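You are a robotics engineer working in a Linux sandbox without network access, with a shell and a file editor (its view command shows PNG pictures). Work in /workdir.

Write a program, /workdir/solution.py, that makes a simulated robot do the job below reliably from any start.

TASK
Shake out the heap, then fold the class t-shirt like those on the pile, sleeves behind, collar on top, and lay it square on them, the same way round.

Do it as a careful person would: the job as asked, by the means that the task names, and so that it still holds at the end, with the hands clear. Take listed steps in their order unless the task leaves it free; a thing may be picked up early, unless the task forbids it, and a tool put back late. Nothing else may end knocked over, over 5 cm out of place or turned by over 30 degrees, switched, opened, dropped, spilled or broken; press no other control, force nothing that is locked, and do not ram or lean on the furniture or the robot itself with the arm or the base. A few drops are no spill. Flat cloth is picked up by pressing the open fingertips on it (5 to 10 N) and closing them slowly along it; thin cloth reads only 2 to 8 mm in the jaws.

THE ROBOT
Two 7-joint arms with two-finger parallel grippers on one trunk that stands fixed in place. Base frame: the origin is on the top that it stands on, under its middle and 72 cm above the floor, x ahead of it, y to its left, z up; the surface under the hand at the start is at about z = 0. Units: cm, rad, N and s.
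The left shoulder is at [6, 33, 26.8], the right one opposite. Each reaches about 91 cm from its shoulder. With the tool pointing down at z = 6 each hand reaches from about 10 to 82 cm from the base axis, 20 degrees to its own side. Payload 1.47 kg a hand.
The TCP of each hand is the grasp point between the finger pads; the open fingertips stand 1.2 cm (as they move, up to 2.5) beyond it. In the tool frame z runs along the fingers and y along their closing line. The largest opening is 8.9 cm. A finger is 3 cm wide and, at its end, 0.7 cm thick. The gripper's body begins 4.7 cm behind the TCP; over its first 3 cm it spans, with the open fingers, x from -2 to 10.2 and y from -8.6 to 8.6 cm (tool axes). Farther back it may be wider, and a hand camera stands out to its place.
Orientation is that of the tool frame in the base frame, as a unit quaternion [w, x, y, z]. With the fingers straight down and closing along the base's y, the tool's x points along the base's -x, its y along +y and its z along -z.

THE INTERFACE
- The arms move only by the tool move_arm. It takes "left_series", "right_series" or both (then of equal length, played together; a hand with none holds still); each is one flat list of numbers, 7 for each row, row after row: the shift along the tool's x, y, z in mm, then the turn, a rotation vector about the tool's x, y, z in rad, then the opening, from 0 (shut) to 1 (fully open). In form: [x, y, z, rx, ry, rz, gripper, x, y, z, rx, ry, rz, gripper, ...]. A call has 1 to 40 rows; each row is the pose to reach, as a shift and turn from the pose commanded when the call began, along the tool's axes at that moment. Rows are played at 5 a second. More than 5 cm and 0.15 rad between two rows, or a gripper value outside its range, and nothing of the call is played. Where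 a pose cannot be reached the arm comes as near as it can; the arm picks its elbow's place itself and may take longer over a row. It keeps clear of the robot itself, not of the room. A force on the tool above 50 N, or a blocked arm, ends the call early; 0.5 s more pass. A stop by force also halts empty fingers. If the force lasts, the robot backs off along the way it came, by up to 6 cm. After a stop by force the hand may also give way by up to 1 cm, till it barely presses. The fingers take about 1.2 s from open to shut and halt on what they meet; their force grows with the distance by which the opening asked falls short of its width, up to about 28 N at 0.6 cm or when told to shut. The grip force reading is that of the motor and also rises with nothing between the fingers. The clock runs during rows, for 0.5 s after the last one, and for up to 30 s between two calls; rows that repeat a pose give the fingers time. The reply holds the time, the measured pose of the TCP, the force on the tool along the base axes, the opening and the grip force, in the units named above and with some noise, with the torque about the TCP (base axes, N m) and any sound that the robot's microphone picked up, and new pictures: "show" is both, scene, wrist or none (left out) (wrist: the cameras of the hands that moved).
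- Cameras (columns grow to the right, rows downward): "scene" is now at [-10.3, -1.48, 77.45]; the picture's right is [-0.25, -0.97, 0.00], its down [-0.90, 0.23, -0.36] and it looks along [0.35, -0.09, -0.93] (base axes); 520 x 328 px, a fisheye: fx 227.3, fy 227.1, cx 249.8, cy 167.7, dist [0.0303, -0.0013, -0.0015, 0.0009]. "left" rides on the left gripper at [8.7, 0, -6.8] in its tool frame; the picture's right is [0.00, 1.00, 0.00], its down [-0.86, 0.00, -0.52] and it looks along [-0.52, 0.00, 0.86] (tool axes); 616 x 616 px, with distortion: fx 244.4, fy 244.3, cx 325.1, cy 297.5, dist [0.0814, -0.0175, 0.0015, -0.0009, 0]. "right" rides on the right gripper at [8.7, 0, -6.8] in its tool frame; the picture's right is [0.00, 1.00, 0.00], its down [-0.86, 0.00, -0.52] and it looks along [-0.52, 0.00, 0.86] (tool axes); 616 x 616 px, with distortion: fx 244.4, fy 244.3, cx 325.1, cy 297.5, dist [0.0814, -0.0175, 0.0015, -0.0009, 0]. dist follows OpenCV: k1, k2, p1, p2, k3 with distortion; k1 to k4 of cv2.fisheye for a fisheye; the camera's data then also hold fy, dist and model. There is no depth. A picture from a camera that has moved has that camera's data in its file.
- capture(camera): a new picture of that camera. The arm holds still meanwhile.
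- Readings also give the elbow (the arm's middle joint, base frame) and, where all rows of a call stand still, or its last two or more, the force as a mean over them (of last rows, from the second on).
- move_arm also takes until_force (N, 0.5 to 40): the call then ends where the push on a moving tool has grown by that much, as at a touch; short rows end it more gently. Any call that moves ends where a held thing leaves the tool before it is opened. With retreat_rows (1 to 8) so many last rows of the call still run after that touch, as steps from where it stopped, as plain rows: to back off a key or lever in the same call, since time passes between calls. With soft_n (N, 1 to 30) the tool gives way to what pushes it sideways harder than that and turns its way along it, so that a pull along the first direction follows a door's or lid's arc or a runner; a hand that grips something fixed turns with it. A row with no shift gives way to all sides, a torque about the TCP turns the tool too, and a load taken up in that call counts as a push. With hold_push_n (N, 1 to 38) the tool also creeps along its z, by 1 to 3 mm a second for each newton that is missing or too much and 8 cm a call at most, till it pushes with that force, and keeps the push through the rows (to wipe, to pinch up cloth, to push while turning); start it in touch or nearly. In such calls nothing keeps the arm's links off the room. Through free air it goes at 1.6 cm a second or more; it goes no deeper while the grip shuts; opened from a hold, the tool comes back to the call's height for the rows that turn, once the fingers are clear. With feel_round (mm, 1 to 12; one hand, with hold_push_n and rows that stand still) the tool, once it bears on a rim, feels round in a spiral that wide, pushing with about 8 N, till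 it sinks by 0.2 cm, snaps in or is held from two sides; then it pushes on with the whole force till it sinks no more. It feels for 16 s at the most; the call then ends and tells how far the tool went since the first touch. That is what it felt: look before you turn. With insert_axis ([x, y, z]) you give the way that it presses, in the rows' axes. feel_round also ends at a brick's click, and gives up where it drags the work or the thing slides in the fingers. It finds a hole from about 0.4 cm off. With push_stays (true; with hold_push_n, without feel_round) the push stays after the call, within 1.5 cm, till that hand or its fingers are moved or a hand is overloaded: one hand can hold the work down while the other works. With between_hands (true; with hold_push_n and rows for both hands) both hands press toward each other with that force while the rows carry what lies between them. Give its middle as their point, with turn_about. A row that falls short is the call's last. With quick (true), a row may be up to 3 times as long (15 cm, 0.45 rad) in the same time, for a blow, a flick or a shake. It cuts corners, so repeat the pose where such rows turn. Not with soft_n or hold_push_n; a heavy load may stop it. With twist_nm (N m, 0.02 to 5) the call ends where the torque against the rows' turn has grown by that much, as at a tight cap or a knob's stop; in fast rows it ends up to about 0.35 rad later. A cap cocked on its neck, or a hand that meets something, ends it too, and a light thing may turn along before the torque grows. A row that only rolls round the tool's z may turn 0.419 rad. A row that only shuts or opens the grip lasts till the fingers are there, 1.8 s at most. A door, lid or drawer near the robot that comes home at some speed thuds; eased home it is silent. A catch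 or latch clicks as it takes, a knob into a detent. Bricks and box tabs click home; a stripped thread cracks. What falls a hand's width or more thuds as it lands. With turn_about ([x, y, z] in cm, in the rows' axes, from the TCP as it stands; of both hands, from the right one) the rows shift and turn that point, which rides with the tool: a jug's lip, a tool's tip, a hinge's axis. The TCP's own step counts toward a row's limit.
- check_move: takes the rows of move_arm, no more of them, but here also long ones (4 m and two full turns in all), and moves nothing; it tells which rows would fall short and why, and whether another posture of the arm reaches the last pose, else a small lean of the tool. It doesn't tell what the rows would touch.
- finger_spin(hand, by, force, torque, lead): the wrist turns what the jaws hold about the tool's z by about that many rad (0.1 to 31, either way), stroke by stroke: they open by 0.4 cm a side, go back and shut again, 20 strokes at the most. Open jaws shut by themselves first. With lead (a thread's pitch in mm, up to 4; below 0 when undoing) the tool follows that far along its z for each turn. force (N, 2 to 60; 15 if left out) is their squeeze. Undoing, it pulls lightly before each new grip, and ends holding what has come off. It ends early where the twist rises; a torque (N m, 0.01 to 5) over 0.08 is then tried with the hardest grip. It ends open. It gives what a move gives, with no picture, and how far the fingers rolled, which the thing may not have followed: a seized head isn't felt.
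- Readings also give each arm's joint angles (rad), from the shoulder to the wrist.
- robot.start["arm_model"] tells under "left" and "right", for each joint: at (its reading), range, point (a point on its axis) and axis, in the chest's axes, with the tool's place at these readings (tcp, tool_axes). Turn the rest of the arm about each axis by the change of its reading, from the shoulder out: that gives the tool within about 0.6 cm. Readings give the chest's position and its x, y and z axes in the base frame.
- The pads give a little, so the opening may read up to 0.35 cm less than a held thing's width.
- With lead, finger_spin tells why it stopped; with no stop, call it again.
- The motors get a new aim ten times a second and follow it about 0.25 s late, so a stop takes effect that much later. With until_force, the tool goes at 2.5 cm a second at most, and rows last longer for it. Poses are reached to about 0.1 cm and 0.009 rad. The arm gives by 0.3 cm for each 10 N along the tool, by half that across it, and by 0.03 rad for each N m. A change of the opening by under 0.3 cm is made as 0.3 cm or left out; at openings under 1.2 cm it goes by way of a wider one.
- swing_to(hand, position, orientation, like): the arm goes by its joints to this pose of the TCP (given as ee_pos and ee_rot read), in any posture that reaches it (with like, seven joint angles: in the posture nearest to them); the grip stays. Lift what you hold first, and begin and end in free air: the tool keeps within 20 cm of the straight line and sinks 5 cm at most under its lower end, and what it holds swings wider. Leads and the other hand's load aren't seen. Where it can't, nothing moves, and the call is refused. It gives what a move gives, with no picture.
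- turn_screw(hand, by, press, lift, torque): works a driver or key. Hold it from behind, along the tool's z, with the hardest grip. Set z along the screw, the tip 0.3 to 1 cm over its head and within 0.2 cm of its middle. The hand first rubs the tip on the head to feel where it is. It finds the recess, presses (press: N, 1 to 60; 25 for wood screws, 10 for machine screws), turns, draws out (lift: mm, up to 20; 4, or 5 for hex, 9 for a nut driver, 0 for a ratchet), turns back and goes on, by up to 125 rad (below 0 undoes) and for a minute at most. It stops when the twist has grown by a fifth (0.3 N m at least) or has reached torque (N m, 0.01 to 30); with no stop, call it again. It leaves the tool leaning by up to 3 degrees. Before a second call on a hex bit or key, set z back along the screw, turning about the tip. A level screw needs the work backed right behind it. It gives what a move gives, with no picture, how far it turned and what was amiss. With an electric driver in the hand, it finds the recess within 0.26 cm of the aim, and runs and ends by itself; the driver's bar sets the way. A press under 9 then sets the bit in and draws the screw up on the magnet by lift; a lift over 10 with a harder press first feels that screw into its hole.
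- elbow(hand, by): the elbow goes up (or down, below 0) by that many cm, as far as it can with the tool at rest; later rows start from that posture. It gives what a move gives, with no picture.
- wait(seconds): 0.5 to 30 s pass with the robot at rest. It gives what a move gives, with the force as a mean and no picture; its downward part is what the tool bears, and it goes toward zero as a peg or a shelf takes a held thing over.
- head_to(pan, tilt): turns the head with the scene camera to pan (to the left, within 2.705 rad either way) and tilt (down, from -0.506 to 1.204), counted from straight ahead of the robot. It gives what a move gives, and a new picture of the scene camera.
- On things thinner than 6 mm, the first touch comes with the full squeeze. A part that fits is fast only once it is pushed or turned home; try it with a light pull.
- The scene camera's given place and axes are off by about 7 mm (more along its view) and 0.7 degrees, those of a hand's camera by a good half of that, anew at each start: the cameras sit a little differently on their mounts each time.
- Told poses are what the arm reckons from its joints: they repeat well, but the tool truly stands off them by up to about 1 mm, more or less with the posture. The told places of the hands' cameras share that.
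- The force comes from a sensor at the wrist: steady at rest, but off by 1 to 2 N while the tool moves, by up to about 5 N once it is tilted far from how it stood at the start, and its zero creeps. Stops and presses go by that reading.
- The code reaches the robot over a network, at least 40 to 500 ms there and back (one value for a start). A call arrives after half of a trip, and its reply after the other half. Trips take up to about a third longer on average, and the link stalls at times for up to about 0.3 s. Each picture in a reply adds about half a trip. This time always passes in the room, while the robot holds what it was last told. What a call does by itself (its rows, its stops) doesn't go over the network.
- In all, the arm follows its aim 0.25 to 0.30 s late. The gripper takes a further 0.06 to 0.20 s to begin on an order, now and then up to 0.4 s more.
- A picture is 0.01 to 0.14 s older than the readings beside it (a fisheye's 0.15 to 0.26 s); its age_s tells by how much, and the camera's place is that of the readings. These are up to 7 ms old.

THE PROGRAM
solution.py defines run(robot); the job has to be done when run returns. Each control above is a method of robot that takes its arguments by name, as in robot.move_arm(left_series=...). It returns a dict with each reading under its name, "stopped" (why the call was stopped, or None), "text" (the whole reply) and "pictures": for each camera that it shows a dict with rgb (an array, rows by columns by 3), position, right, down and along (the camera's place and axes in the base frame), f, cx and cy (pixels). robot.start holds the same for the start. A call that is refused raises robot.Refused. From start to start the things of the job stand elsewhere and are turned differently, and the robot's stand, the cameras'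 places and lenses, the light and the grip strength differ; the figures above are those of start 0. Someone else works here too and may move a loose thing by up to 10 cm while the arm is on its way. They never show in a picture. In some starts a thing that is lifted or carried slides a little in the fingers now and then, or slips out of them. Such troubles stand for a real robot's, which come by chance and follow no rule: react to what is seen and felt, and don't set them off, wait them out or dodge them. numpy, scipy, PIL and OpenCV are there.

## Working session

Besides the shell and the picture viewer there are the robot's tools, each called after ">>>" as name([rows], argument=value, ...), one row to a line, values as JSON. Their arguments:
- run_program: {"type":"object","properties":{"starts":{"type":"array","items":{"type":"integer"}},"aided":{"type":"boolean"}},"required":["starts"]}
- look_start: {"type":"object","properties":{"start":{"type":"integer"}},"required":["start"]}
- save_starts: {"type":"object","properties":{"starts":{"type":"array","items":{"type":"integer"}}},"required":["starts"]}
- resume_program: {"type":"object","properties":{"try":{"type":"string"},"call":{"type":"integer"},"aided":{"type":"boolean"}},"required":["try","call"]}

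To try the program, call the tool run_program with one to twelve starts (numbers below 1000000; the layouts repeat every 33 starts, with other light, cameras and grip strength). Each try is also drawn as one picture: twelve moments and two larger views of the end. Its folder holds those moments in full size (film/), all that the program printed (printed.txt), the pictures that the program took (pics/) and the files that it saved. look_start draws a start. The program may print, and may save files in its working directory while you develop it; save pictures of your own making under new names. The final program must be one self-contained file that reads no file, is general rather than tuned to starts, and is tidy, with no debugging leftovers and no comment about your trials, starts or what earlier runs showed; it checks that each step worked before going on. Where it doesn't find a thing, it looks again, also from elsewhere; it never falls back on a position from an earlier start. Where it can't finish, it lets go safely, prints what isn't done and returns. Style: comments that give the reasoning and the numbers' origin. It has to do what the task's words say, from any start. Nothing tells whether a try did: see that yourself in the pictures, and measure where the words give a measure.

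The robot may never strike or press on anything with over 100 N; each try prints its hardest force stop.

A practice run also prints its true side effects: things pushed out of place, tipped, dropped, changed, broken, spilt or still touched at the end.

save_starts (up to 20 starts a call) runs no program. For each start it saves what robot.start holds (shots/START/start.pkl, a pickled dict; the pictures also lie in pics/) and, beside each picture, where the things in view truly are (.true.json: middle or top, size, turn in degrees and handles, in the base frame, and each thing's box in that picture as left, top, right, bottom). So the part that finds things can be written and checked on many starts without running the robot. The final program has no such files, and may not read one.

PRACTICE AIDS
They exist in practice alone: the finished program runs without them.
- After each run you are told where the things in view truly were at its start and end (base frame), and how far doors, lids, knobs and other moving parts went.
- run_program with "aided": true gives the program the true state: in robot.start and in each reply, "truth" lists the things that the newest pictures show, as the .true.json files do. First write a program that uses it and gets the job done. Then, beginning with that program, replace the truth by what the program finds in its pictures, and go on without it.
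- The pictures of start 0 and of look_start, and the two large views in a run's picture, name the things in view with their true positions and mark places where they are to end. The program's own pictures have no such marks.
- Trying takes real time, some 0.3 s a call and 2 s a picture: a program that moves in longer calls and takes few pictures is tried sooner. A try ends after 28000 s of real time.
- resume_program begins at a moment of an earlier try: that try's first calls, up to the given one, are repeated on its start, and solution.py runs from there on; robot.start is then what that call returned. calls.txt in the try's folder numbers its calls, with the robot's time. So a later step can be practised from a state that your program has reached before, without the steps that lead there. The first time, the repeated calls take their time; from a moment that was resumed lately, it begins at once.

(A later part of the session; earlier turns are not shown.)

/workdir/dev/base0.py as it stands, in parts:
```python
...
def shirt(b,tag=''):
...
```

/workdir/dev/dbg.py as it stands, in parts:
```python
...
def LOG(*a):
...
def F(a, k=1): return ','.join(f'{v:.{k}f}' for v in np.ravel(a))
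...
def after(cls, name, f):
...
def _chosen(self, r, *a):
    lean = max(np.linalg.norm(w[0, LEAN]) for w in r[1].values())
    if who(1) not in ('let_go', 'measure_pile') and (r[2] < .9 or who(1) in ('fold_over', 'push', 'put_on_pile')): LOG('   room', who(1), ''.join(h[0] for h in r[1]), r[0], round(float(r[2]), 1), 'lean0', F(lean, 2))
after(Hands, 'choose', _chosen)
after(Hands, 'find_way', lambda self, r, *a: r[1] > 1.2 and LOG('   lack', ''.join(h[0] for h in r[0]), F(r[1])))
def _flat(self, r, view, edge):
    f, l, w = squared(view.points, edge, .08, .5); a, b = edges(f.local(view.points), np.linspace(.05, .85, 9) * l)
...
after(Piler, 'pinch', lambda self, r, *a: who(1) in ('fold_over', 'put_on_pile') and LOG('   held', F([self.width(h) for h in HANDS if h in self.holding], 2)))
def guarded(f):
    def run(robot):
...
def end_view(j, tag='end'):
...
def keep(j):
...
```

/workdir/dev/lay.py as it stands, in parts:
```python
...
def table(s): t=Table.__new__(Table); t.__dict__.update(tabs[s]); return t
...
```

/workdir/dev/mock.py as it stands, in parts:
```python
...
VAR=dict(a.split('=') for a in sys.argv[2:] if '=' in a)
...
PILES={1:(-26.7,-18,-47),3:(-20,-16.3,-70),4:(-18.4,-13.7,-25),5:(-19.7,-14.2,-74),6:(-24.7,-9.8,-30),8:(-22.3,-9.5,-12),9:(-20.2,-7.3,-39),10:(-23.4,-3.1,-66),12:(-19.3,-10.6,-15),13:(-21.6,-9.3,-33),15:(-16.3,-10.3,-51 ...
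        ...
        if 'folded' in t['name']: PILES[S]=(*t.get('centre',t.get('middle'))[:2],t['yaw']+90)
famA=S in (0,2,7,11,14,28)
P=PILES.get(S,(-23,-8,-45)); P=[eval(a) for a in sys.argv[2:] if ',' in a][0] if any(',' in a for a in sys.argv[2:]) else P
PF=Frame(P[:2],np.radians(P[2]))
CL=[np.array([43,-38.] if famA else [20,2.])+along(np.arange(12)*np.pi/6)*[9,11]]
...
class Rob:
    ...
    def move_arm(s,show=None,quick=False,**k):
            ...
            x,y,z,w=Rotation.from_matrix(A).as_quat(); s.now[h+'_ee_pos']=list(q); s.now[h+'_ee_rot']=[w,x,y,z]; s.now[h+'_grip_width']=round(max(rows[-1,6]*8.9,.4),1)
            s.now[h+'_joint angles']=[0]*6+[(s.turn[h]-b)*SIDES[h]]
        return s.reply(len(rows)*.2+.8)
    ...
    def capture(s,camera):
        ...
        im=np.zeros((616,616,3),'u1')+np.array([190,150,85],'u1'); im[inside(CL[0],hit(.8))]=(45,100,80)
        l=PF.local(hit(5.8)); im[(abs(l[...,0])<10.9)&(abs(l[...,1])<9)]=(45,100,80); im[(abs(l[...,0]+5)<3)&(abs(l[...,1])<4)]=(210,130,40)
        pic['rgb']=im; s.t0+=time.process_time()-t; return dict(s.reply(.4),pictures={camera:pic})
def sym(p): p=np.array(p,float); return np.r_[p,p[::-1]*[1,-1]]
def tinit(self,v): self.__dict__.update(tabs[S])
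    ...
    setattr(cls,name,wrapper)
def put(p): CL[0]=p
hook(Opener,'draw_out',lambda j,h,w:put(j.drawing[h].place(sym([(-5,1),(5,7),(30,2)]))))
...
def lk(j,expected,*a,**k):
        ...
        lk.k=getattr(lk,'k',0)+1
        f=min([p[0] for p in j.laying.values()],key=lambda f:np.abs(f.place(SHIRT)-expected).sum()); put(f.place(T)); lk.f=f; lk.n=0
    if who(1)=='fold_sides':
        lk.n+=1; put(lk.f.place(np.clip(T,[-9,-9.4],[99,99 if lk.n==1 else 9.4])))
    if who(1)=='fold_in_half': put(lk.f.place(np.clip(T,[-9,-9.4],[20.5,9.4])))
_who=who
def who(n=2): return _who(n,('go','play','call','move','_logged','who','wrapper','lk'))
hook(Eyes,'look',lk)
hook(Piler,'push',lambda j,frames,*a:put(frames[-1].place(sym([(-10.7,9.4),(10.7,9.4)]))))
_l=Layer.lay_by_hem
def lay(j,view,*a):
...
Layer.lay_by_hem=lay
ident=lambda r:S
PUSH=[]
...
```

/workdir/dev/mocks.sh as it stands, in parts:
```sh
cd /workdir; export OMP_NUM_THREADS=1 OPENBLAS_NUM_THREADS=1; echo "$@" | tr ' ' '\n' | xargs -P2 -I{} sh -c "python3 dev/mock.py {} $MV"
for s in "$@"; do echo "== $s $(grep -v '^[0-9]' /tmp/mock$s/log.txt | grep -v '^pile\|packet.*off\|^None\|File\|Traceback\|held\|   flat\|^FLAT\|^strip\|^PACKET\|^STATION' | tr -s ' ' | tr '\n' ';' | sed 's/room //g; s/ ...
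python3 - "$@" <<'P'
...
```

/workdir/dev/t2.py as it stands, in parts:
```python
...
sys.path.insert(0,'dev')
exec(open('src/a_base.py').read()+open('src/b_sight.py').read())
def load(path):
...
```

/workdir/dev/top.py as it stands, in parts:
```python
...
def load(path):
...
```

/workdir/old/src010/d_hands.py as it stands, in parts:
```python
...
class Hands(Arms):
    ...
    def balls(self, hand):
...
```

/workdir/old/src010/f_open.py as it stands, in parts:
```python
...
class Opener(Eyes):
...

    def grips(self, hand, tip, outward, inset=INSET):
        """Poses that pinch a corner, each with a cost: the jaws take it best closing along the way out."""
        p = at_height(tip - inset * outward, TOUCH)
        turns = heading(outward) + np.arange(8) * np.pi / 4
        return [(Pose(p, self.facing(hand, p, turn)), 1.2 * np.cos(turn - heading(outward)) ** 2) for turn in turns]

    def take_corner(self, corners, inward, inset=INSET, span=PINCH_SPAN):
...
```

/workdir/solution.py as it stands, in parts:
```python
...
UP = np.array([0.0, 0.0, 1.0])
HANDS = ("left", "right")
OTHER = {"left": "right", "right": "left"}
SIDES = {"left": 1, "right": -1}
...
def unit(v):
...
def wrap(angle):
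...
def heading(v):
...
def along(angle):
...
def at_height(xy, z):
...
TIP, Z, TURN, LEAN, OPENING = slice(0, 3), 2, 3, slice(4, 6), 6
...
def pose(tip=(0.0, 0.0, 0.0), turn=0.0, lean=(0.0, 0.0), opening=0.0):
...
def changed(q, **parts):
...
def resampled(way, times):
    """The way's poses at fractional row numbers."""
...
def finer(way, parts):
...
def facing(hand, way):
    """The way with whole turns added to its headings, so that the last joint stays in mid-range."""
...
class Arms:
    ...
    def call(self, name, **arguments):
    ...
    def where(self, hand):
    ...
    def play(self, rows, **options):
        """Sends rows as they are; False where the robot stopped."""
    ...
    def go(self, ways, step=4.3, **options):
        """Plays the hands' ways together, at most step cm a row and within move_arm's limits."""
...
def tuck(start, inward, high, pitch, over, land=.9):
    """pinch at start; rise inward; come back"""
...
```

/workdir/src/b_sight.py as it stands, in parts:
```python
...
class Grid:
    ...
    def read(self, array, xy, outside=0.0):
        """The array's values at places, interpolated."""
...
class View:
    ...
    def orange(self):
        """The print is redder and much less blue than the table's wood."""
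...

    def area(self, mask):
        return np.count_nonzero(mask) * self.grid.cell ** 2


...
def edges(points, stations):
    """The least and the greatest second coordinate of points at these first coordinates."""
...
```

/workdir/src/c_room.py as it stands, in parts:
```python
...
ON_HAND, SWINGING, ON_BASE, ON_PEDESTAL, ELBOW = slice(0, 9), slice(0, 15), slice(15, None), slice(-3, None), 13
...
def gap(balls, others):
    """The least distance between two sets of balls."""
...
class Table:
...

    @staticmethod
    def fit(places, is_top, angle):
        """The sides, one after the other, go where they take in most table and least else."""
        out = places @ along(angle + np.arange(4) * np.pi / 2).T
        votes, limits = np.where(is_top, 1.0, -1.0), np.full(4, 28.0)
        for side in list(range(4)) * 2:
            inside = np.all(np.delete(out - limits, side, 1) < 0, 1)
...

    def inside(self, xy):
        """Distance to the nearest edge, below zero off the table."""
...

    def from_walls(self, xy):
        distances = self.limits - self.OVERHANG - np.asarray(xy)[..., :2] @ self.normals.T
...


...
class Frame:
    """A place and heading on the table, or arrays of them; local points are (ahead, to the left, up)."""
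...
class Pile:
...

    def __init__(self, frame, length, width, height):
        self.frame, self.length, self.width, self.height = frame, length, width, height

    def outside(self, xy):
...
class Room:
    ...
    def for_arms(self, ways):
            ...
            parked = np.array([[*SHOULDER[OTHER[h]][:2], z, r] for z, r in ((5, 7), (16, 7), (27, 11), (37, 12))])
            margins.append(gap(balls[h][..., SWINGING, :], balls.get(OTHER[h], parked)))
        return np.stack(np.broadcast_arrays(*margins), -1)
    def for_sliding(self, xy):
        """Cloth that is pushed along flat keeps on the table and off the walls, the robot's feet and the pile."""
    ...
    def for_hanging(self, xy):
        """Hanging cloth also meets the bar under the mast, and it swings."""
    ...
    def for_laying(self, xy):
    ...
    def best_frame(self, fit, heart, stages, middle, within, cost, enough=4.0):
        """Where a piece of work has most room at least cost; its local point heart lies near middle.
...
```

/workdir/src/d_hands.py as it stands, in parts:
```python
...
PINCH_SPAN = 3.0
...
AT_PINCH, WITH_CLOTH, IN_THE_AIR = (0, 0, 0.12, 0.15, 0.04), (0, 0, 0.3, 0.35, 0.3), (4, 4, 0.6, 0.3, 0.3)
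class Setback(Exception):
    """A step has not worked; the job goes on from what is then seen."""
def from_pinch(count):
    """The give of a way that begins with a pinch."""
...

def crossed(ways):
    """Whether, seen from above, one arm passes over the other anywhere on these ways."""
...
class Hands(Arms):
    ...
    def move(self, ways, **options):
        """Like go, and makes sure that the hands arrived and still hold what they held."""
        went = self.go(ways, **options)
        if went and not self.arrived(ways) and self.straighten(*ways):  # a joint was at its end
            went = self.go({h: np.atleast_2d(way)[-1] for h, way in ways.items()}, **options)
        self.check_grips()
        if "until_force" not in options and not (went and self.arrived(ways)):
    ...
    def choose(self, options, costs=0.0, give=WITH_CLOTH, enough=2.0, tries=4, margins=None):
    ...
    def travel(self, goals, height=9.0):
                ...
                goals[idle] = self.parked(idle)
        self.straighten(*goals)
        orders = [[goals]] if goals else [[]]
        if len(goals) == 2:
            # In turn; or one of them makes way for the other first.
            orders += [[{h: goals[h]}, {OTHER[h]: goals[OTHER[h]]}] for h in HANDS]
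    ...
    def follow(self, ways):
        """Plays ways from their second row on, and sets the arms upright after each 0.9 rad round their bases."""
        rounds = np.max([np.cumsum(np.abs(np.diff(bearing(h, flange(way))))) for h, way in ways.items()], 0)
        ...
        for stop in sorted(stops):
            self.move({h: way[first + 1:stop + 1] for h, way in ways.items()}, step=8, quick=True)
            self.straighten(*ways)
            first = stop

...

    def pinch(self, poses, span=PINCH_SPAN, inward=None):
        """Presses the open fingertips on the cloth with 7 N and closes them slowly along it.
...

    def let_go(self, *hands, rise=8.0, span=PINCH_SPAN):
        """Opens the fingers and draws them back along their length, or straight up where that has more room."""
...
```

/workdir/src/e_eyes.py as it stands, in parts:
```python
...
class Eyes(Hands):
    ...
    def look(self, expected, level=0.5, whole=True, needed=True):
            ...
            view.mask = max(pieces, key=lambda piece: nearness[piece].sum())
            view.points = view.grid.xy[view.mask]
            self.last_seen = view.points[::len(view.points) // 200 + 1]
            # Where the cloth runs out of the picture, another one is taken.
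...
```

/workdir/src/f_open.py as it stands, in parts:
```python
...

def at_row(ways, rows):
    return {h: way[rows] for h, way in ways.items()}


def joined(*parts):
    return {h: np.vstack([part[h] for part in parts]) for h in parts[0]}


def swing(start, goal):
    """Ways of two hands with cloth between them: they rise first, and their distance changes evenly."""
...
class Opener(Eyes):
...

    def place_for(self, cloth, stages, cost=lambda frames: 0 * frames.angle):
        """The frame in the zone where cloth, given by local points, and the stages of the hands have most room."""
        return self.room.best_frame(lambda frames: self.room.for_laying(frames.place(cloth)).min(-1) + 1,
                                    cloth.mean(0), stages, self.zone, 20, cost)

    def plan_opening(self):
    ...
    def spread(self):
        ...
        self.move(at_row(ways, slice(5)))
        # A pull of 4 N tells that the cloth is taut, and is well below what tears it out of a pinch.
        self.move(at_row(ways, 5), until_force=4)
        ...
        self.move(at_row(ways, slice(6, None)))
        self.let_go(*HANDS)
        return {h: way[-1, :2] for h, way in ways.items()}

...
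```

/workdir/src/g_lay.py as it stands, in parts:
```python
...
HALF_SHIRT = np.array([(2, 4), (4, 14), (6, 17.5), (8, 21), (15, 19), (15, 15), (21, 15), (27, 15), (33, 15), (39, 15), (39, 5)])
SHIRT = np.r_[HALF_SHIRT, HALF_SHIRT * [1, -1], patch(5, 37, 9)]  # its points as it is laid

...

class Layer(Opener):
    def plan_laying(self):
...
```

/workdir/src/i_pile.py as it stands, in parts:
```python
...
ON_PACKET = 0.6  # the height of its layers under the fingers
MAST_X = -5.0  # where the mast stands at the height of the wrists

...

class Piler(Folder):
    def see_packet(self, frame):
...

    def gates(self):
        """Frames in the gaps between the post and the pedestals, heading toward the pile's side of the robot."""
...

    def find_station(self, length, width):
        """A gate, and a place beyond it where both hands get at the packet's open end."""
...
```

View /workdir/v/a.jpg

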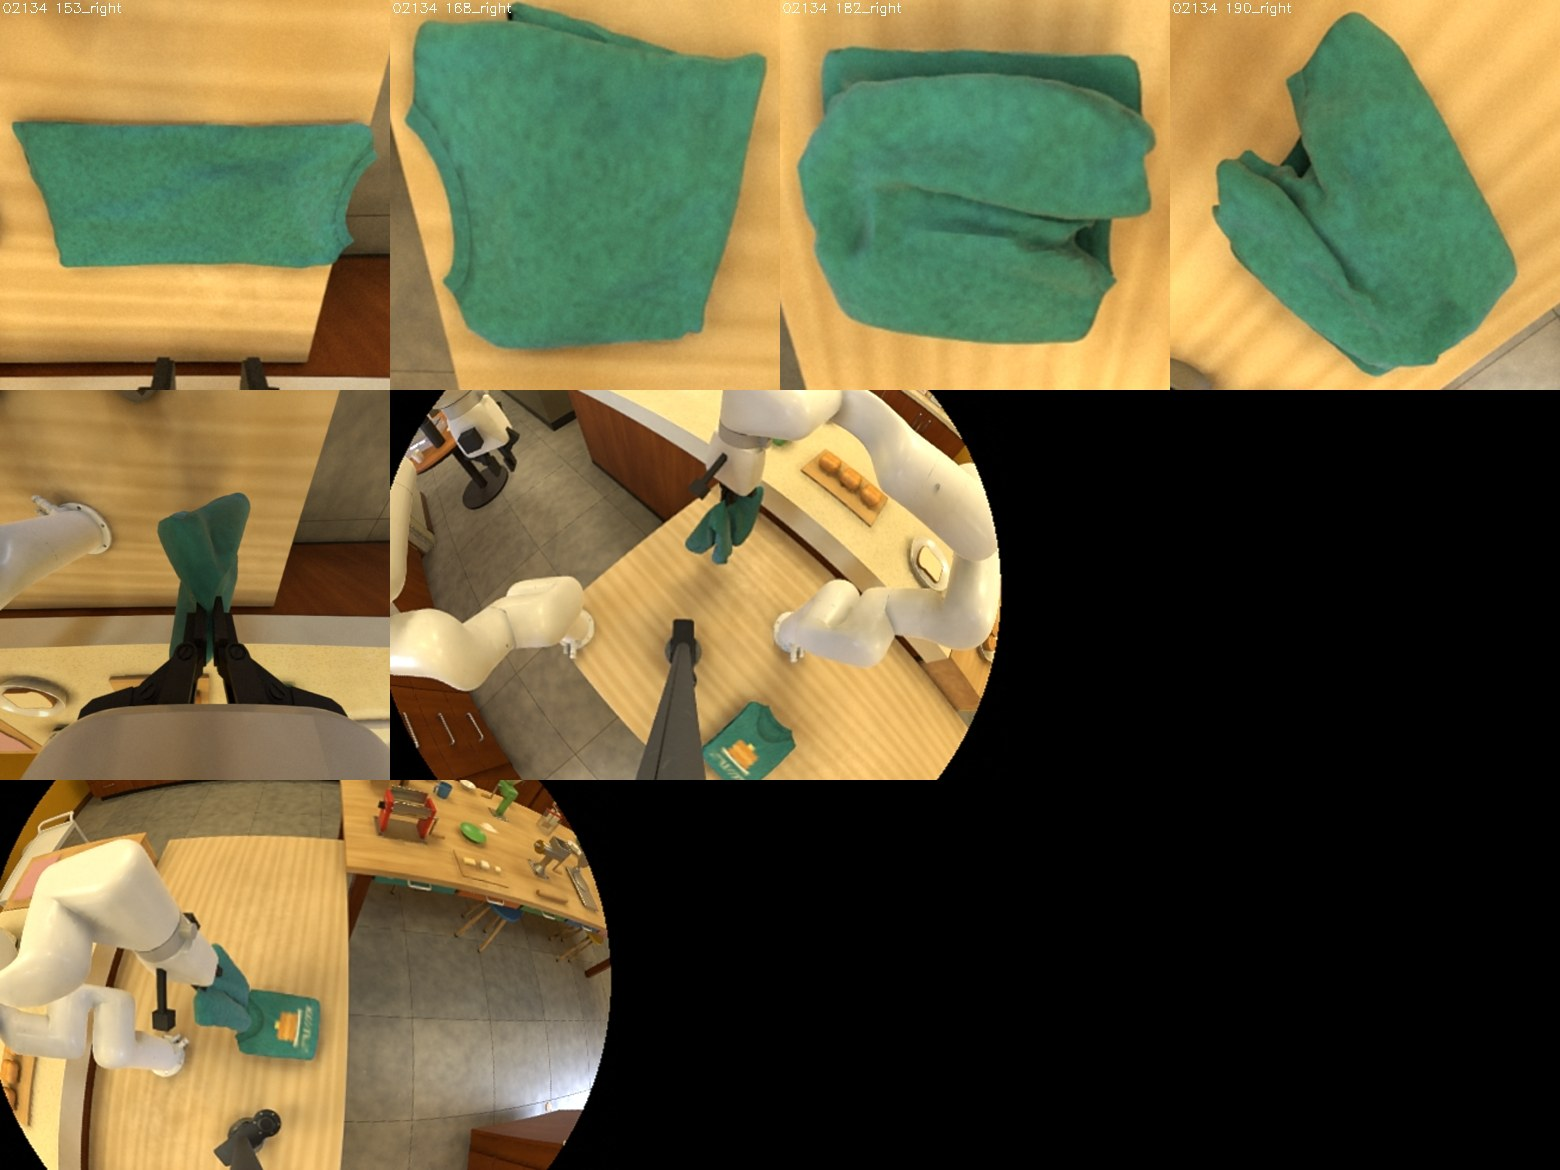

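```bash
cd /workdir; mkdir -p old/s3; cp src/*.py old/s3/; python3 - <<'E'
p='src/d_hands.py'; s=open(p).read()
# moves: upright first
s=s.replace('''        went = self.go(ways, **options)
        if went and''','''        self.straighten(*ways)
        went = self.go(ways, **options)
        if went and''')
s=s.replace('''        self.straighten(*goals)
        orders =''','''        orders =''')
s=s.replace('''quick=True)
            self.straighten(*ways)
            first = stop''','''quick=True)
            first = stop''')
s=s.replace('''"""Plays ways from their second row on, and sets the arms upright after each 0.9 rad round their bases."""''','''"""Plays ways from their second row on, in parts of 0.9 rad round the arms' bases, so that they stay upright."""''')
a=s.index('    def pinch(self'); b=s.index('    def let_go(self')
s=s[:a]+'''    def touch_down(self, poses):
        """Sets the fingertips on the cloth: on the table its height is known, on the pile it is felt for."""
        unsure = max(q[Z] for q in poses.values()) > 2
        self.travel({h: q + pose((5 if unsure else 0.3) * UP) for h, q in poses.items()}, height=14 if unsure else 9)
        for hand in poses if unsure else ():
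            self.move({hand: poses[hand] - pose(2 * UP)}, until_force=3)
        self.straighten(*poses)

    def pinch(self, poses, span=PINCH_SPAN, inward=None):
        """Presses the open fingertips on the cloth with 7 N and closes them slowly along it.

        A hand that comes up empty tries once more, wider, and a little toward the place inward if there is one.
        """
        for _ in range(2):
            self.touch_down({h: changed(q, opening=span) for h, q in poses.items()})
            openings = np.r_[span, span, np.arange(span - 0.7, 0.8, -0.7), 0]
            self.play({h: changed(self.where(h), opening=openings) for h in poses}, hold_push_n=7)
            self.holding |= set(poses)
            empty = [h for h in poses if self.width(h) < 0.08]
            if not empty:
                return
            self.let_go(*empty, rise=3.0, span=span)
            poses = {h: poses[h] + (0 if inward is None else pose(at_height(1.5 * unit(inward - poses[h][:2]), 0))) for h in empty}
            span += 1
        raise Setback("the fingers do not get hold of the cloth")

    def stretch(self, ways):
        """Draws the hands apart to the ways' first poses; returns the ways, narrowed if the cloth got taut before.

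        A pull of 4 N tells that, and is well below what tears it out of a pinch.
        """
        self.move(at_row(ways, 0), until_force=4)
        if self.now["stopped"]:
            wanted, got = ((poses["left"] - poses["right"])[..., TIP] for poses in (ways, {h: self.where(h) for h in HANDS}))
            inward = pose(unit(wanted) * (np.linalg.norm(wanted[0]) + 1.5 - np.linalg.norm(got)) / 2)
            ways = {h: ways[h] - s * inward for h, s in SIDES.items()}
            self.move(at_row(ways, 0))
        return ways

'''+s[b:]
s=s.replace('''def crossed(ways):''','''def at_row(ways, rows):
    return {h: way[rows] for h, way in ways.items()}


def joined(*parts):
    return {h: np.vstack([part[h] for part in parts]) for h in parts[0]}


def crossed(ways):''')
s=s.replace('''        if len(goals) == 2:
            # In turn''','''        if len(goals) == 2:
            # In turn''')
# a short step near the table goes straight
s=s.replace('''        orders = [[goals]] if goals else [[]]
''','''        if all(np.linalg.norm((q - self.where(h))[[0, 1, TURN]] * [1, 1, 10]) < 2 for h, q in goals.items()):
            height = 0.0
        orders = [[goals]] if goals else [[]]
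''')
open(p,'w').write(s)

p='src/c_room.py'; s=open(p).read()
s=s.replace("margins.append(gap(balls[h][..., SWINGING, :], balls.get(OTHER[h], parked)))","margins.append(gap(balls[h][..., SWINGING, :], balls.get(OTHER[h], parked)) - 1.5)  # move_arm's own distance")
s=s.replace('''    def __init__(self, frame, length, width, height):
        self.frame, self.length, self.width, self.height = frame, length, width, height
''','''    def __init__(self, frame, length, width, height):
        self.frame, self.length, self.width, self.height = frame, length, width, height
''')
open(p,'w').write(s)

p='src/f_open.py'; s=open(p).read()
a=s.index('def at_row'); b=s.index('def swing(')
s=s[:a]+s[b:]
a=s.index('        # A pull of 4 N tells'); b=s.index('        self.let_go(*HANDS)\n        return {h: way[-1')
s=s[:a]+'''        ways = self.stretch(at_row(ways, slice(5, None)))
        self.shake(along(frame.angle))
        self.move(at_row(ways, slice(1, None)))
'''+s[b:]
s=s.replace('''    def place_for(self, cloth, stages, cost=lambda frames: 0 * frames.angle):
        """The frame in the zone where cloth, given by local points, and the stages of the hands have most room."""
        return self.room.best_frame(lambda frames: self.room.for_laying(frames.place(cloth)).min(-1) + 1,
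                                    cloth.mean(0), stages, self.zone, 20, cost)
''','''    def place_for(self, cloth, stages, cost=lambda frames: 0 * frames.angle, pinched=()):
        """The frame in the zone where cloth, given by local points, and the stages of the hands have most room.

        Cloth may hang a little over the table's edge, but not at the points that are to be pinched.
        """
        def fit(frames):
            firm = self.room.table.inside(frames.place(np.reshape(pinched, (-1, 2)))).min(-1, initial=99.0)
            return np.minimum(self.room.for_laying(frames.place(cloth)).min(-1) + 1, firm - 3)

        return self.room.best_frame(fit, cloth.mean(0), stages, self.zone, 20, cost)
''')
s=s.replace('''    @staticmethod
    def grips(hand, tip, outward, inset=INSET):
        """One-pose ways that pinch a corner, each with a cost: the jaws take it best closing along the way out."""
        place = at_height([tip - inset * outward], ON_CLOTH)
        return [(facing(hand, pose(place, heading(outward) + turn)), 1.2 * np.cos(turn) ** 2) for turn in EIGHTHS]
''','''    def grips(self, hand, tip, outward, inset=INSET):
        """One-pose ways that pinch a corner, each with a cost: the jaws take it best closing along the way out."""
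        place = self.room.table.onto(tip - inset * outward)
        moved, place = np.linalg.norm(tip - place) - inset, at_height([place], ON_CLOTH)
        return [(facing(hand, pose(place, heading(outward) + turn)), 1.2 * np.cos(turn) ** 2 + 0.5 * moved) for turn in EIGHTHS]
''')
open(p,'w').write(s)
p='src/c_room.py'; s=open(p).read()
s=s.replace('''    def from_walls(self, xy):''','''    def onto(self, xy):
        """The nearest place where the fingertips still stand on the table."""
        return xy - np.maximum(xy @ self.normals.T - self.limits + 2, 0) @ self.normals

    def from_walls(self, xy):''')
open(p,'w').write(s)
p='src/e_eyes.py'; s=open(p).read()
s=s.replace('''            view.points = view.grid.xy[view.mask]
''','''            view.points, view.picture = view.grid.xy[view.mask], view.grid.xy[view.orange() & view.mask]
''')
open(p,'w').write(s)

p='src/g_lay.py'; s=open(p).read()
a=s.index('class Layer')
s=s[:a]+'''def tuck(start, inward, high, beyond=0.0):
    """A local way that folds cloth under along the ridge in the pinch.

    The hand rises at 45 degrees over the part that stays, till the rest hangs free. It comes back the same way,
    so the rest is laid down first. At the end the fingers lean, so that the ridge falls outward when let go.
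    """
    heights = high * np.array([0, 0.25, 0.5, 0.75, 1, 0.8, 0.6, 0.4, 0.25, 0.12, 0])
    return_share = np.clip(np.arange(-4, 7) / 6, 0, 1)
    xy = start + np.outer(heights - beyond * return_share, inward)
    z = np.maximum(heights + 0.3 * return_share, np.r_[ON_CLOTH, [0.9] * 10])
    return pose(at_height(xy, z), heading(inward) + np.pi / 2, np.outer(0.3 * np.minimum(1.5 * return_share, 1), inward))


def either_way(first, second, apart=False):
    """The options of giving two local ways to the hands; if they work close together, with the cameras outward."""
    turns = [[np.pi * (along(way[0, TURN]) @ (other - way)[0, :2] > 0)] if apart else [0, np.pi]
             for way, other in ((first, second), (second, first))]
    return [dict(zip(hands, (first + pose(turn=a), second + pose(turn=b))))
            for hands in (HANDS, HANDS[::-1]) for a in turns[0] for b in turns[1]]


class Layer(Opener):
    def plan_laying(self):
        half, self.laying = self.room.pile.width / 2, {}
        # The folds as they will lie in the frame of a lay, by the lowest and the highest pose of the hands.
        folds = [either_way(*(tuck((a, s * half), (0, -s), SLEEVE)[[0, 4]] for a in (3.5, 38))) for s in (1, -1)]
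        folds.append(either_way(*(tuck((22, s * (half - 2.3)), (-1, 0), 19)[[0, 4]] for s in (1, -1)), apart=True))
        pinched = [(a, s * b) for a, b in ((4.5, half), (39, HEM / 2)) for s in (1, -1)]
        for side, track in LAYS.items():
            def cost(frames):
                line = frames.place([(-3, b) for b in np.linspace(-16, 16, 7)])
                over_table = np.maximum(self.room.table.inside(line[..., 1:-1, :]).max(-1) + 0.5, 0)
                return np.maximum(1 - self.room.for_hanging(line).min(-1), 0) + (side < 0) * over_table

            stages = [[abreast(track, HEM / 2, side, turns) for turns in IN_OR_OUT]]
            frame, margin = self.place_for(SHIRT, stages + folds, cost, pinched)
            self.laying[side] = (frame, side, track, margin)
        # Where the shirt can be laid one way only, it may first have to lie so that the hands can change corners.
        worse = min(LAYS, key=lambda side: self.laying[side][3])
        if self.laying[worse][3] < -3.5:
            plans = []
            for side in (1, -1):
                stages = [[abreast(track, HEM / 2, s, turns) for turns in IN_OR_OUT]
                          for track, s in (([(TURNING[-1, 0], ON_CLOTH)], -side), (TURNING, side))]
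                frame, margin = self.place_for(patch(6, 31, 14), stages, pinched=[(30, HEM / 2), (30, -HEM / 2)])
                plans.append((frame, side, TURNING, margin))
            self.laying[worse] = max(plans, key=lambda plan: plan[3])

    def lay_by_hem(self, edge, length, face_up):
        """Lifts the shirt by the corners of its hem, shakes it and lays it down with its print up.

        face_up tells which face of the hem is up now, None if that is not known. Returns the view of the shirt,
        whether it now lies where it can be folded, and face_up as it should then be.
        """
        half, options, costs, plans = length / 2 - 1.9, [], [], []
        corners = edge.local(self.room.table.onto(edge.place([(INSET, half), (INSET, -half)])))
        for side in (1, -1):
            for flip in (False, True) if face_up is None else (not face_up,):
                # The face that lay below comes to look back from the hem; the face that looks ahead is laid below.
                frame, laid, track, _ = self.laying[side if flip else -side]
                for turns in IN_OR_OUT:
                    start = abreast([(corners[:, 0].max(), ON_CLOTH)], half, side, turns)
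                    start = edge.ways({h: changed(way, tip=[way[0, 0], np.clip(way[0, 1], *corners[::-1, 1]), ON_CLOTH])
                                       for h, way in start.items()})
                    slack = frame.ways(abreast(track[:1], min(np.ptp(corners[:, 1]), HEM) / 2 - 0.5, laid, turns))
                    lay = joined(slack, frame.ways(abreast(finer(track, 2), HEM / 2, laid, turns)))
                    for h in HANDS:
                        lay[h] = changed(lay[h], turn=start[h][0, TURN] + wrap(lay[h][0, TURN] - start[h][0, TURN]))
                    ways = joined(start, swing(at_row(start, 0), at_row(lay, 0)), at_row(lay, slice(1, None)))
                    options.append({h: facing(h, way) for h, way in ways.items()})
                    # Turning the shirt over leaves its hem doubled, so it is not done on a guess.
                    costs.append(4 * (track is TURNING) + 2 * flip)
                    plans.append((frame, track is not TURNING, None if face_up is None else face_up != (laid == side)))
        longest = max(len(option["left"]) for option in options)
        options = [{h: resampled(way, np.arange(longest)) for h, way in option.items()} for option in options]
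        k, ways, room = self.choose(options, costs, from_pinch(longest))
        if room < -2.5:
            raise Setback("there is no room to lift the shirt by its hem")
        frame, final, face_up = plans[k]
        self.pinch(at_row(ways, 0), inward=edge.place([15, 0]))
        self.move(at_row(ways, slice(1, 6)))
        ways = self.stretch(at_row(ways, slice(6, None)))
        if final:
            self.shake(along(frame.angle))
        self.move(at_row(ways, slice(1, None)))
        self.let_go(*HANDS)
        return self.look(frame.place(SHIRT)), final, face_up

    @staticmethod
    def lies_flat(view, edge):
        """The shirt's frame on its hem and its width, if its body lies smooth and with the print up."""
        frame, length, width = squared(view.points, edge, 0.08, 0.5)
        right, left = edges(frame.local(view.points), np.linspace(0.05, 0.85, 17) * length)
        outer = np.array([left, -right]) - width / 2
        # A T-shirt is about 1.35 times as long as its body is wide. A doubled hem or sleeve does no harm:
        # it falls open when it hangs.
        whole = 1.19 < length / width < 1.48 and np.abs(outer[:, :10]).max() < 2.5 and outer[:, 10:].min() > -3
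        if whole and abs(width - HEM - 3.5) < 2.5 and view.shows_print() and abs(frame.local(view.picture)[:, 1].mean()) < 2.5:
            return frame, width
        return None

    def lay_flat(self, view):
        """From any heap to the shirt lying flat with its print up; returns the view, and what lies_flat gives."""
        lays, in_place, face_up = 0, False, None
        for _ in range(9):
            hem = self.find_hem(view.points)
            flat = hem and in_place and self.lies_flat(view, hem[0])
            if flat:
                return view, *flat
            if hem and lays < 3:
                # The top of a shirt that is not laid out at full length may be folded over its print.
                if view.shows_print() or hem[0].local(view.points)[:, 0].max() > 36:
                    face_up = view.shows_print()
                (view, in_place, face_up), lays = self.lay_by_hem(*hem, face_up), lays + 1
            else:
                view, in_place, lays, face_up = self.open_out(view), False, 0, None
        raise Setback("the shirt does not come to lie flat")
'''
s=s.replace('''SHIRT = np.r_''','''SLEEVE = 15.0  # from the line of a side's fold to the sleeve's tip
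SHIRT = np.r_''')
open(p,'w').write(s)
p='src/b_sight.py'; s=open(p).read()
s=s.replace('''    def area(self, mask):''','''    def shows_print(self):
        return len(self.picture) * self.grid.cell ** 2 > 8

    def area(self, mask):''')
open(p,'w').write(s)
E
cat > src/h_fold.py <<'E'


# ---------------------------------------------------------------- folding

# Soft cloth that is turned over by its edge stays doubled where the fingers held it. So each fold is pinched
# along its own line instead, and what lies beyond is tucked under.
SIDE_SPAN = 3.5
DEEP_SPAN = 6.0  # so wide a pinch raises a ridge that takes in the layers below
STYLE = dict(deep=6.0, taper=0.6)


def straight(stations, places):
    """How far places lie at most from a straight line over stations."""
    return np.abs(places - np.polyval(np.polyfit(stations, places, 1), stations)).max() if np.isfinite(places).all() else np.inf


class Folder(Layer):
    def tuck_under(self, frame, options, span):
        """Pinches with both hands and plays the option, of local tucks, that has most room."""
        _, ways, room = self.choose([frame.ways(option) for option in options], give=from_pinch(11), enough=1.5)
        if room < -2:
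            raise Setback("the hands have no room to fold the shirt")
        self.pinch(at_row(ways, 0), span)
        self.move(at_row(ways, slice(1, 5)), step=3)
        self.move(at_row(ways, slice(5, None)), step=2)
        self.let_go(*HANDS, span=span)

    def fold_side(self, view, frame, side, at_hem, at_collar):
        """Tucks one side under with its sleeve; returns the view of the shirt.

        The pinches lie at_hem from the other side's edge, and at_collar from the middle of the collar.
        """
        for _ in range(2):
            local = frame.local(view.points) * [1, side]
            back, top = np.percentile(local[:, 0], [1, 100])
            collar = np.mean(edges(local, top - np.array([1.5, 2.2, 2.9])))
            lines = np.array([np.mean(edges(local, back + np.array([3, 5, 7]))[0]) + at_hem, collar + at_collar])
            # The fingers, 3 cm wide, stand just inside the hem, and inside the shoulder's slope.
            ends = edges(local[:, ::-1], lines + [0, SIDE_SPAN / 2])
            starts = np.array([(ends[0, 0] + 2, side * lines[0]), (ends[1, 1] - 1.7, side * lines[1])])
            if not np.isfinite(starts).all():
                break
            starts = frame.local(self.room.table.onto(frame.place(starts)))
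            self.tuck_under(frame, either_way(*(tuck(start, (0, -side), SLEEVE) for start in starts)), SIDE_SPAN)
            view = self.look(frame.place(patch(back, top, 16)), level=0.8)
            stations = np.linspace(back + 3, top - 6, 12)
            other, folded = edges(frame.local(view.points) * [1, side], stations)
            if straight(stations, folded) < 1.2 and abs(np.mean((folded - other)[:4]) - at_hem) < 2 and view.shows_print():
                return view
        raise Setback("a side of the shirt does not stay folded under")

    def fold_in_half(self, view, frame):
        """Tucks the lower half under the chest; returns where the packet should lie, heading toward its fold."""
        frame, length, _ = squared(view.points, frame)
        # The bend takes some of the length, and the pile's rounded edges are seen about 0.5 cm short.
        fold = length - self.room.pile.length - 1.7
        right, left = np.mean(edges(frame.local(view.points), fold + np.array([-1, 0, 1])), 1)
        # A doubled hem falls open by up to 2.5 cm; at the end the packet is drawn straight by 1 cm.
        ways = [tuck((fold, b), (1, 0), max(fold, 18.5), 1.0) for b in (left - 2.2, right + 2.2)]
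        self.tuck_under(frame, either_way(*ways, apart=True), STYLE["deep"])
        return Frame(frame.place([(length + fold) / 2 - 3, 0]), frame.angle + np.pi)

    def fold(self, view, frame, width):
        # The flaps sag outward while the halves hang, most at the sleeves, so the strip is made a little narrow
        # there. The second tuck draws the first fold out by 0.8 cm and itself ends 0.6 cm inside its pinch.
        half = self.room.pile.width / 2
        view = self.fold_side(view, frame, 1, width / 2 + half + 0.1, half - STYLE["taper"] / 2 - 0.8)
        view = self.fold_side(view, frame, -1, 2 * half + 1.0, half - STYLE["taper"] / 2 + 0.3)
        return self.fold_in_half(view, frame)
E
python3 - <<'E'
p='/workdir/src/i_pile.py'; s=open(p).read()
a=s.index('class Piler'); g0=s.index('    def gates(self)'); g1=s.index('    def find_station')
s=s[:a]+'''class Packet:
    """The folded shirt as seen: its frame lies in the middle and heads toward the fold."""

    def __init__(self, view, near):
        frame, self.length, self.width = squared(view.points, near)
        back = frame.local(view.points)[:, 0].min()  # the tips of the collar
        front = np.nanmedian(edges(frame.local(view.points)[:, ::-1], np.linspace(-0.35, 0.35, 7) * self.width)[1])
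        self.frame, self.length, self.view = Frame(frame.place([(back + front) / 2, 0]), frame.angle), front - back, view
        self.edge = outline(self.length, self.width)

    def faults(self, pile):
        """What keeps it from passing as neatly folded."""
        local = self.frame.local(self.view.points)
        checks = {"is not of the pile's size": max(abs(self.length - pile.length - 0.7), abs(self.width - pile.width - 0.7)) < 2.2,
                  "has cloth sticking out": (np.abs(local) - [self.length / 2, self.width / 2]).max() < 2.0,
                  "is not square": self.view.area(self.view.mask) > 0.85 * self.length * self.width,
                  "does not show its print": self.view.shows_print()}
        return [fault for fault, passed in checks.items() if not passed]

    def holds(self, track, side, turns, lean=0.0):
        """Local ways of both hands at the ends of the fold; lean swings the fingertips toward the collar."""
        return {h: changed(way, lean=np.multiply.outer(lean, [-1, 0]))
                for h, way in abreast(track, self.width / 2 - 2.2, side, turns).items()}


class Piler(Folder):
    def see_packet(self, near):
        packet = Packet(self.look(near.place(patch(-11, 11, 10)), level=1.5), near)
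        faults = packet.faults(self.room.pile)
        if faults:
            raise Setback("the folded shirt " + " and ".join(faults))
        return packet

'''+s[g0:g1]+'''    def find_station(self, packet):
        """A gate, and a place beyond it where both hands get at the packet's fold."""
        pile, plans = self.room.pile, []
        beyond, front = np.sign(pile.frame.origin[0] - MAST_X), packet.length / 2 - FOLD_INSET
        options = [packet.holds([(front, ON_PACKET)], side, (np.pi, np.pi)) for side in (1, -1)]
        for gate in self.gates():
            def fit(frames):
                way = [Frame(gate.origin + share * (frames.origin - gate.origin),
                             gate.angle + share ** 2 * wrap(frames.angle - gate.angle)) for share in (0.4, 0.7, 1)]
                firm = self.room.table.inside(frames.place([(front, b) for b in (-7, 7)])).min(-1) - 3
                return np.min([self.room.for_sliding(step.place(packet.edge)).min(-1) + 1.5 for step in way] + [firm], 0)

            def cost(frames):
                corners = frames.place([(front, b) for b in (-packet.width / 2, packet.width / 2)])
                wrong_side = np.maximum(3 - beyond * (corners[..., 0] - MAST_X), 0).max(-1)
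                return (wrong_side + 0.7 * np.abs(wrap(frames.angle + np.pi - pile.frame.angle))
                        + 0.5 * np.abs(wrap(frames.angle - gate.angle)) + 0.04 * np.linalg.norm(frames.origin - gate.origin, axis=-1))

            station, margin = self.room.best_frame(fit, (0, 0), [options], gate.place([12, 0]), 16, cost, enough=2.5)
            plans.append((margin - cost(station), gate, station))
        return max(plans, key=lambda plan: plan[0])[1:]

    def slide(self, hand, way, step):
        """Presses the open fingertips on the packet with 4 N, which makes it follow them as a whole."""
        self.touch_down({hand: way[0]})
        self.play({hand: [self.where(hand)] * 5}, hold_push_n=4)
        for first in range(1, len(way), 4):
            self.straighten(hand)
            part = way[first:first + 4] + pose((self.where(hand) - way[0])[Z] * UP)
            if not self.go({hand: part}, step=step, hold_push_n=4):
                break
        self.let_go(hand, span=way[0, OPENING])

    def push(self, packet, goals):
        """Slides the packet over the table through the frames in goals."""
        def margins(ways):
            (way,) = ways.values()
            cloth = self.room.for_sliding(Frame(way[..., :2], way[..., TURN]).place(packet.edge))
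            return np.concatenate([self.margins(ways), cloth + 1], -1)

        frames = [packet.frame] + goals
        keys = pose([at_height(frame.origin, ON_PACKET) for frame in frames], np.unwrap([frame.angle for frame in frames]), opening=7)
        way = resampled(keys, np.linspace(0, len(keys) - 1, 13))
        give = np.outer([0] + [1] * 11 + [0], (2, 0, 0.2, 0, 0)) + (0, 0, 0, 0.15, 0.02)
        options = [{h: facing(h, way + pose(turn=turn))} for h in HANDS for turn in (0, np.pi)]
        _, ways, room = self.choose(options, give=give, enough=1.5, margins=margins)
        if room < -2.5:
            raise Setback("there is no room to push the packet along")
        self.slide(*next(iter(ways.items())), step=2)

    def tow(self, packet):
        """Brings the packet to its station, through the gap between the post and a pedestal; returns it as then seen."""
        gate, station = self.find_station(packet)
        for _ in range(6):
            if np.linalg.norm(packet.frame.origin - station.origin) < 1.5 and abs(wrap(packet.frame.angle - station.angle)) < 0.12:
                break
            ahead, aside = gate.local(packet.frame.origin)
            if ahead > -6 or gate.local(station.origin)[0] < -17:
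                goals = [station]
            elif abs(aside) < 6 and abs(wrap(packet.frame.angle - gate.angle)) < 0.35:
                goals = [Frame(gate.place([-6, 0]), gate.angle), station]
            else:
                # The mouth of the gate, or as near to it as the table allows.
                mouths = Frame(gate.place([(-17, b) for b in range(-5, 6)]), np.full(11, gate.angle))
                rooms = np.minimum(self.room.for_sliding(mouths.place(packet.edge)).min(-1), 1.5)
                goals = [mouths[np.argmax(rooms - 0.1 * np.abs(np.arange(-5, 6)))]]
            self.push(packet, goals)
            packet = self.see_packet(goals[-1])
        return packet

    def lift_onto_pile(self, packet):
        """Lifts the packet by its fold and lays it on the pile, collar first."""
        pile, start = self.room.pile, packet.frame
        target = Frame(pile.frame.origin, start.angle + wrap(pile.frame.angle + np.pi - start.angle))
        front, hang = packet.length / 2 - FOLD_INSET, packet.length - FOLD_INSET - 0.5
        shares = np.linspace(0, 1, 7)
        lay = np.c_[front - (hang + 0.5) * (1 - shares), pile.height + 2 + (hang - 1) * (1 - shares)]
        lay = np.vstack([lay[0] + [0, 2.5], lay])
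        options, costs = [], []
        for side in (1, -1):
            # Near the mast the wrists have to stay back while the fingertips reach the collar's end.
            for turns, lean, bulge in [(t, l, b) for t in IN_OR_OUT for l in (0, 0.5, 1.0) for b in (0, 8)]:
                lift = start.ways(packet.holds([(front, z) for z in (ON_PACKET, 7, 14, 21)], side, turns))
                end = target.ways(packet.holds(lay, side, turns, lean + (0.35 - lean) * np.r_[0, shares] ** 2))
                for h in HANDS:
                    end[h] = changed(end[h], turn=lift[h][0, TURN] + target.angle - start.angle)
                carry = swing(at_row(lift, -1), at_row(end, 0))
                away = pose(np.outer(bulge * np.sin(np.linspace(0, np.pi, 5)), [np.sign(pile.frame.origin[0] - MAST_X), 0, 0]))
                ways = joined(lift, {h: way + away for h, way in carry.items()}, at_row(end, slice(1, None)))
                options.append({h: facing(h, way) for h, way in ways.items()})
                costs.append(0.5 * lean + 0.03 * bulge + 1.5 * np.count_nonzero(np.equal(turns, 0)))
        give = np.array([AT_PINCH] + [(0, 0, 0.2, 0.3, 0.5)] * 13 + [(0, 0, 0.12, 0.2, 0.3)] * 2)
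        _, ways, room = self.choose(options, costs, give, enough=1.5, tries=8)
        if room < -2:
            raise Setback("there is no room to lift the packet onto the pile")
        self.slung = ways
        self.pinch(at_row(ways, 0), STYLE["deep"])
        for part, step in ((slice(1, 4), 3), (slice(4, 9), 3), (slice(9, None), 2)):
            self.move(at_row(ways, part), step=step)
        self.let_go(*HANDS, span=STYLE["deep"])
'''
s=s.replace('''MAST_X = -5.0''','''FOLD_INSET = 2.5  # the pinch lies this far inside the fold, with the outer finger just beyond it
MAST_X = -5.0''')
open(p,'w').write(s)

p='/workdir/dev/dbg.py'; s=open(p).read()
a=s.index('def _flat('); b=s.index('def guarded')
s=s[:a]+'''_lf = Layer.lies_flat
def _flat(view, edge):
    r = _lf(view, edge); f, l, w = squared(view.points, edge, .08, .5); a, b = edges(f.local(view.points), np.linspace(.05, .85, 9) * l)
    LOG('   flat' if r else '   notflat', F([l, w]), 'print', len(view.picture) // 16, F(f.local(view.picture).mean(0) - [l, 0]) if len(view.picture) else '', F(b, 0), F(-a, 0)); return r
Layer.lies_flat = staticmethod(_flat)
def rough(view):
    g = view.colours[..., 2]; m = ndimage.binary_erosion(view.mask & view.teal, iterations=5); w = lambda s: ndimage.gaussian_filter(g * m, s) / (ndimage.gaussian_filter(m * 1., s) + 1e-6)
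    return np.percentile(np.abs(w(2) - w(10))[m], [90, 99]) * 100
_pf = Packet.faults
def _faults(self, pile):
    r = _pf(self, pile); loc = self.frame.local(self.view.points); v = self.view
    LOG('   packet', F(self.frame.origin, 0), F(np.degrees(wrap(self.frame.angle)), 0), 'LW', F([self.length, self.width]), 'w', F(np.diff(edges(loc, [9, 4.5, 0, -4, -7]), axis=0)), 'out', F((np.abs(loc) - [self.length / 2, self.width / 2]).max(0)),
        'fill', F(v.area(v.mask) / self.length / self.width, 2), 'pr', F(self.frame.local(v.picture).mean(0)) if len(v.picture) else '', 'rough', F(rough(v), 0)); return r
Packet.faults = _faults
after(Folder, 'fold_side', lambda self, r, v, f, s, *a: LOG('   side', F(np.diff(edges(f.local(r.points), [3, 11, 19, 27, 35]), axis=0)), 'rough', F(rough(r), 0)))
after(Piler, 'find_station', lambda self, r, *a: LOG('   station', F(r[1].origin), F(np.degrees(wrap(r[1].angle)), 0)))
after(Piler, 'pinch', lambda self, r, *a: who(1) in ('tuck_under', 'lift_onto_pile') and LOG('   held', F([self.width(h) for h in HANDS if h in self.holding], 2)))
'''+s[b:]
s=s.replace("('fold_over', 'push', 'put_on_pile')","('lift_onto_pile',)")
open(p,'w').write(s)

p='/workdir/dev/mock.py'; s=open(p).read()
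s=s.replace("famA=S in","""for f in glob.glob('/workdir/runs/01[89]*/state.pkl'):
    o,a=pickle.load(open(f,'rb'))['pile'][:2]; PILES[int(f.split('start')[1].split('/')[0])]=(*o,np.degrees(a))
famA=S in""")
s=s.replace("""s.now[h+'_joint angles']=[0]*6+[(s.turn[h]-b)*SIDES[h]]""","""s.now[h+'_joint angles']=[-b*SIDES[h]]+[0]*5+[(s.turn[h]-b)*SIDES[h]]""")
s=s.replace("def sym(p)","Hands.straighten=lambda *a:False\ndef sym(p)")
s=s.replace("        l=PF.local(hit(5.8))","        if len(CL)>1: im[np.linalg.norm(hit(.8)-CL[1],axis=-1)<3]=(210,130,40)\n        l=PF.local(hit(5.8))")
s=s.replace("def put(p): CL[0]=p","def put(p,*pr): CL[:]=[p,*pr]")
s=s.replace("put(f.place(T)); lk.f=f; lk.n=0","put(f.place(T),*[f.place([15,0])]*(('face' not in VAR or lk.k>1) and all(p[2] is not TURNING for p in j.laying.values() if p[0] is f))); lk.f=f; lk.n=0")
s=s.replace("""=='fold_sides':
        lk.n+=1; put(lk.f.place(np.clip(T,[-9,-9.4],[99,99 if lk.n==1 else 9.4])))
    if who(1)=='fold_in_half': put(lk.f.place(np.clip(T,[-9,-9.4],[20.5,9.4])))""","""=='fold_side':
        lk.n+=1; put(lk.f.place(np.clip(T,[-9,-9.],[99,99 if lk.n==1 else 9.])),lk.f.place([15,0]))
    if who(2)=='see_packet<run': put(lk.f.place(np.clip(T,[-9,-9.4],[21.5,9.4])+[3,0]),lk.f.place([18,0]))""")
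s=s.replace("lambda j,frames,*a:put(frames[-1].place(sym([(-10.7,9.4),(10.7,9.4)])))","lambda j,pk,frames:put(frames[-1].place(sym([(-11.2,9.4),(11.2,9.4)])),frames[-1].place([5,0]))")
a=s.index('_l=Layer.lay_by_hem'); b=s.index('ident=lambda')
s=s[:a]+s[b:]
open(p,'w').write(s)
E
cat > dev/e12.py <<'E'

@guarded
def run(robot):
    j = Piler(robot); sid = ident(robot); k = sid or 0
    STYLE.update(deep=(6.0, 5.0, 7.0)[k % 3])
    if 'VAR' in globals(): STYLE.update({a: b for a, b in VAR.items() if a in STYLE})
    j.survey(); p = j.room.pile
    LOG('pile', F(p.frame.origin), F(np.degrees(p.frame.angle)), F([p.length, p.width, p.height]), *STYLE.values())
    j.plan_opening(); j.plan_laying()
    LOG('final', *[f'{s}: {F(f.origin)} {F(np.degrees(wrap(f.angle)), 0)} {F(m)}' for s, (f, _, _, m) in j.laying.items()])
    j.call('head_to', pan=0 if j.zone[0] > 0 else -2.7, tilt=1.2); LIMIT[0] = 2300
    for attempt in range(6):
        try:
            flat = j.lay_flat(j.look(j.last_seen, level=2.0)); break
        except Setback as e:
            LOG('SETBACK', e); j.let_go(*j.holding, rise=3); j.last_seen = j.zone + patch(-25, 25, 25)
    else: return
    keep(j); LOG('FLAT'); LIMIT[0] = 1e9
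    packet = j.see_packet(j.fold(*flat)); LOG('PACKET'); keep(j)
    j.call('head_to', pan=2.2 if j.zone[0] > 0 else .7, tilt=1.2)
    packet = j.tow(packet); LOG('STATION'); keep(j)
    j.lift_onto_pile(packet)
    end_view(j)
E
cat src/*.py dev/dbg.py dev/e12.py > solution.py; sed -i "s/grep -v '^pile.*STATION'/grep -v '^pile\\\\|   packet\\\\|^None\\\\|File\\\\|Traceback\\\\|held\\\\|flat\\\\|^FLAT\\\\|   side\\\\|^PACKET\\\\|^STATION\\\\|^bf'/; s/s\/fold_over\/f\/g/s\/tuck_under\/t\/g; s\/lift_onto_pile\/T3\/g/" dev/mocks.sh; time sh dev/mocks.sh 1 21 15 0
```

```text
== 1 final 1: 16.2,-23.0 45 -0.8 -1: 42.7,10.7 -117 -2.6; station -10.4,8.2 153; push l 1 -2.3 0.00; T3 lr 46 1.2 0.02; 114 [13 t=256.2 c=13] follow<travel L -1
== 21 final 1: 18.9,-23.7 48 -0.4 -1: 53.0,6.8 -150 -3.1; station -10.4,8.2 150; push l 0 -2.0 0.00; T3 lr 45 0.6 0.04; 114 [13 t=253.4 c=14] follow<travel L -1
== 15 final 1: 18.9,-23.1 48 -0.6 -1: 53.5,3.9 -153 -2.4; station -10.4,8.2 150; push l 0 -2.0 0.00; T3 lr 33 1.2 0.13; 114 [14 t=259.3 c=14] follow<travel L -2
== 0 final 1: -50.1,11.3 -9 -1.7 -1: -30.9,27.9 -87 0.8; t rl 4 0.7 0.27; t rl 5 0.2 0.57; station 20.0,10.7 33; T3 lr 22 1.2 0.00; 110 [14 t=250.9 c=14] follow<travel L 29
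real	0m29.723s
user	0m55.840s
sys	0m1.640s
```

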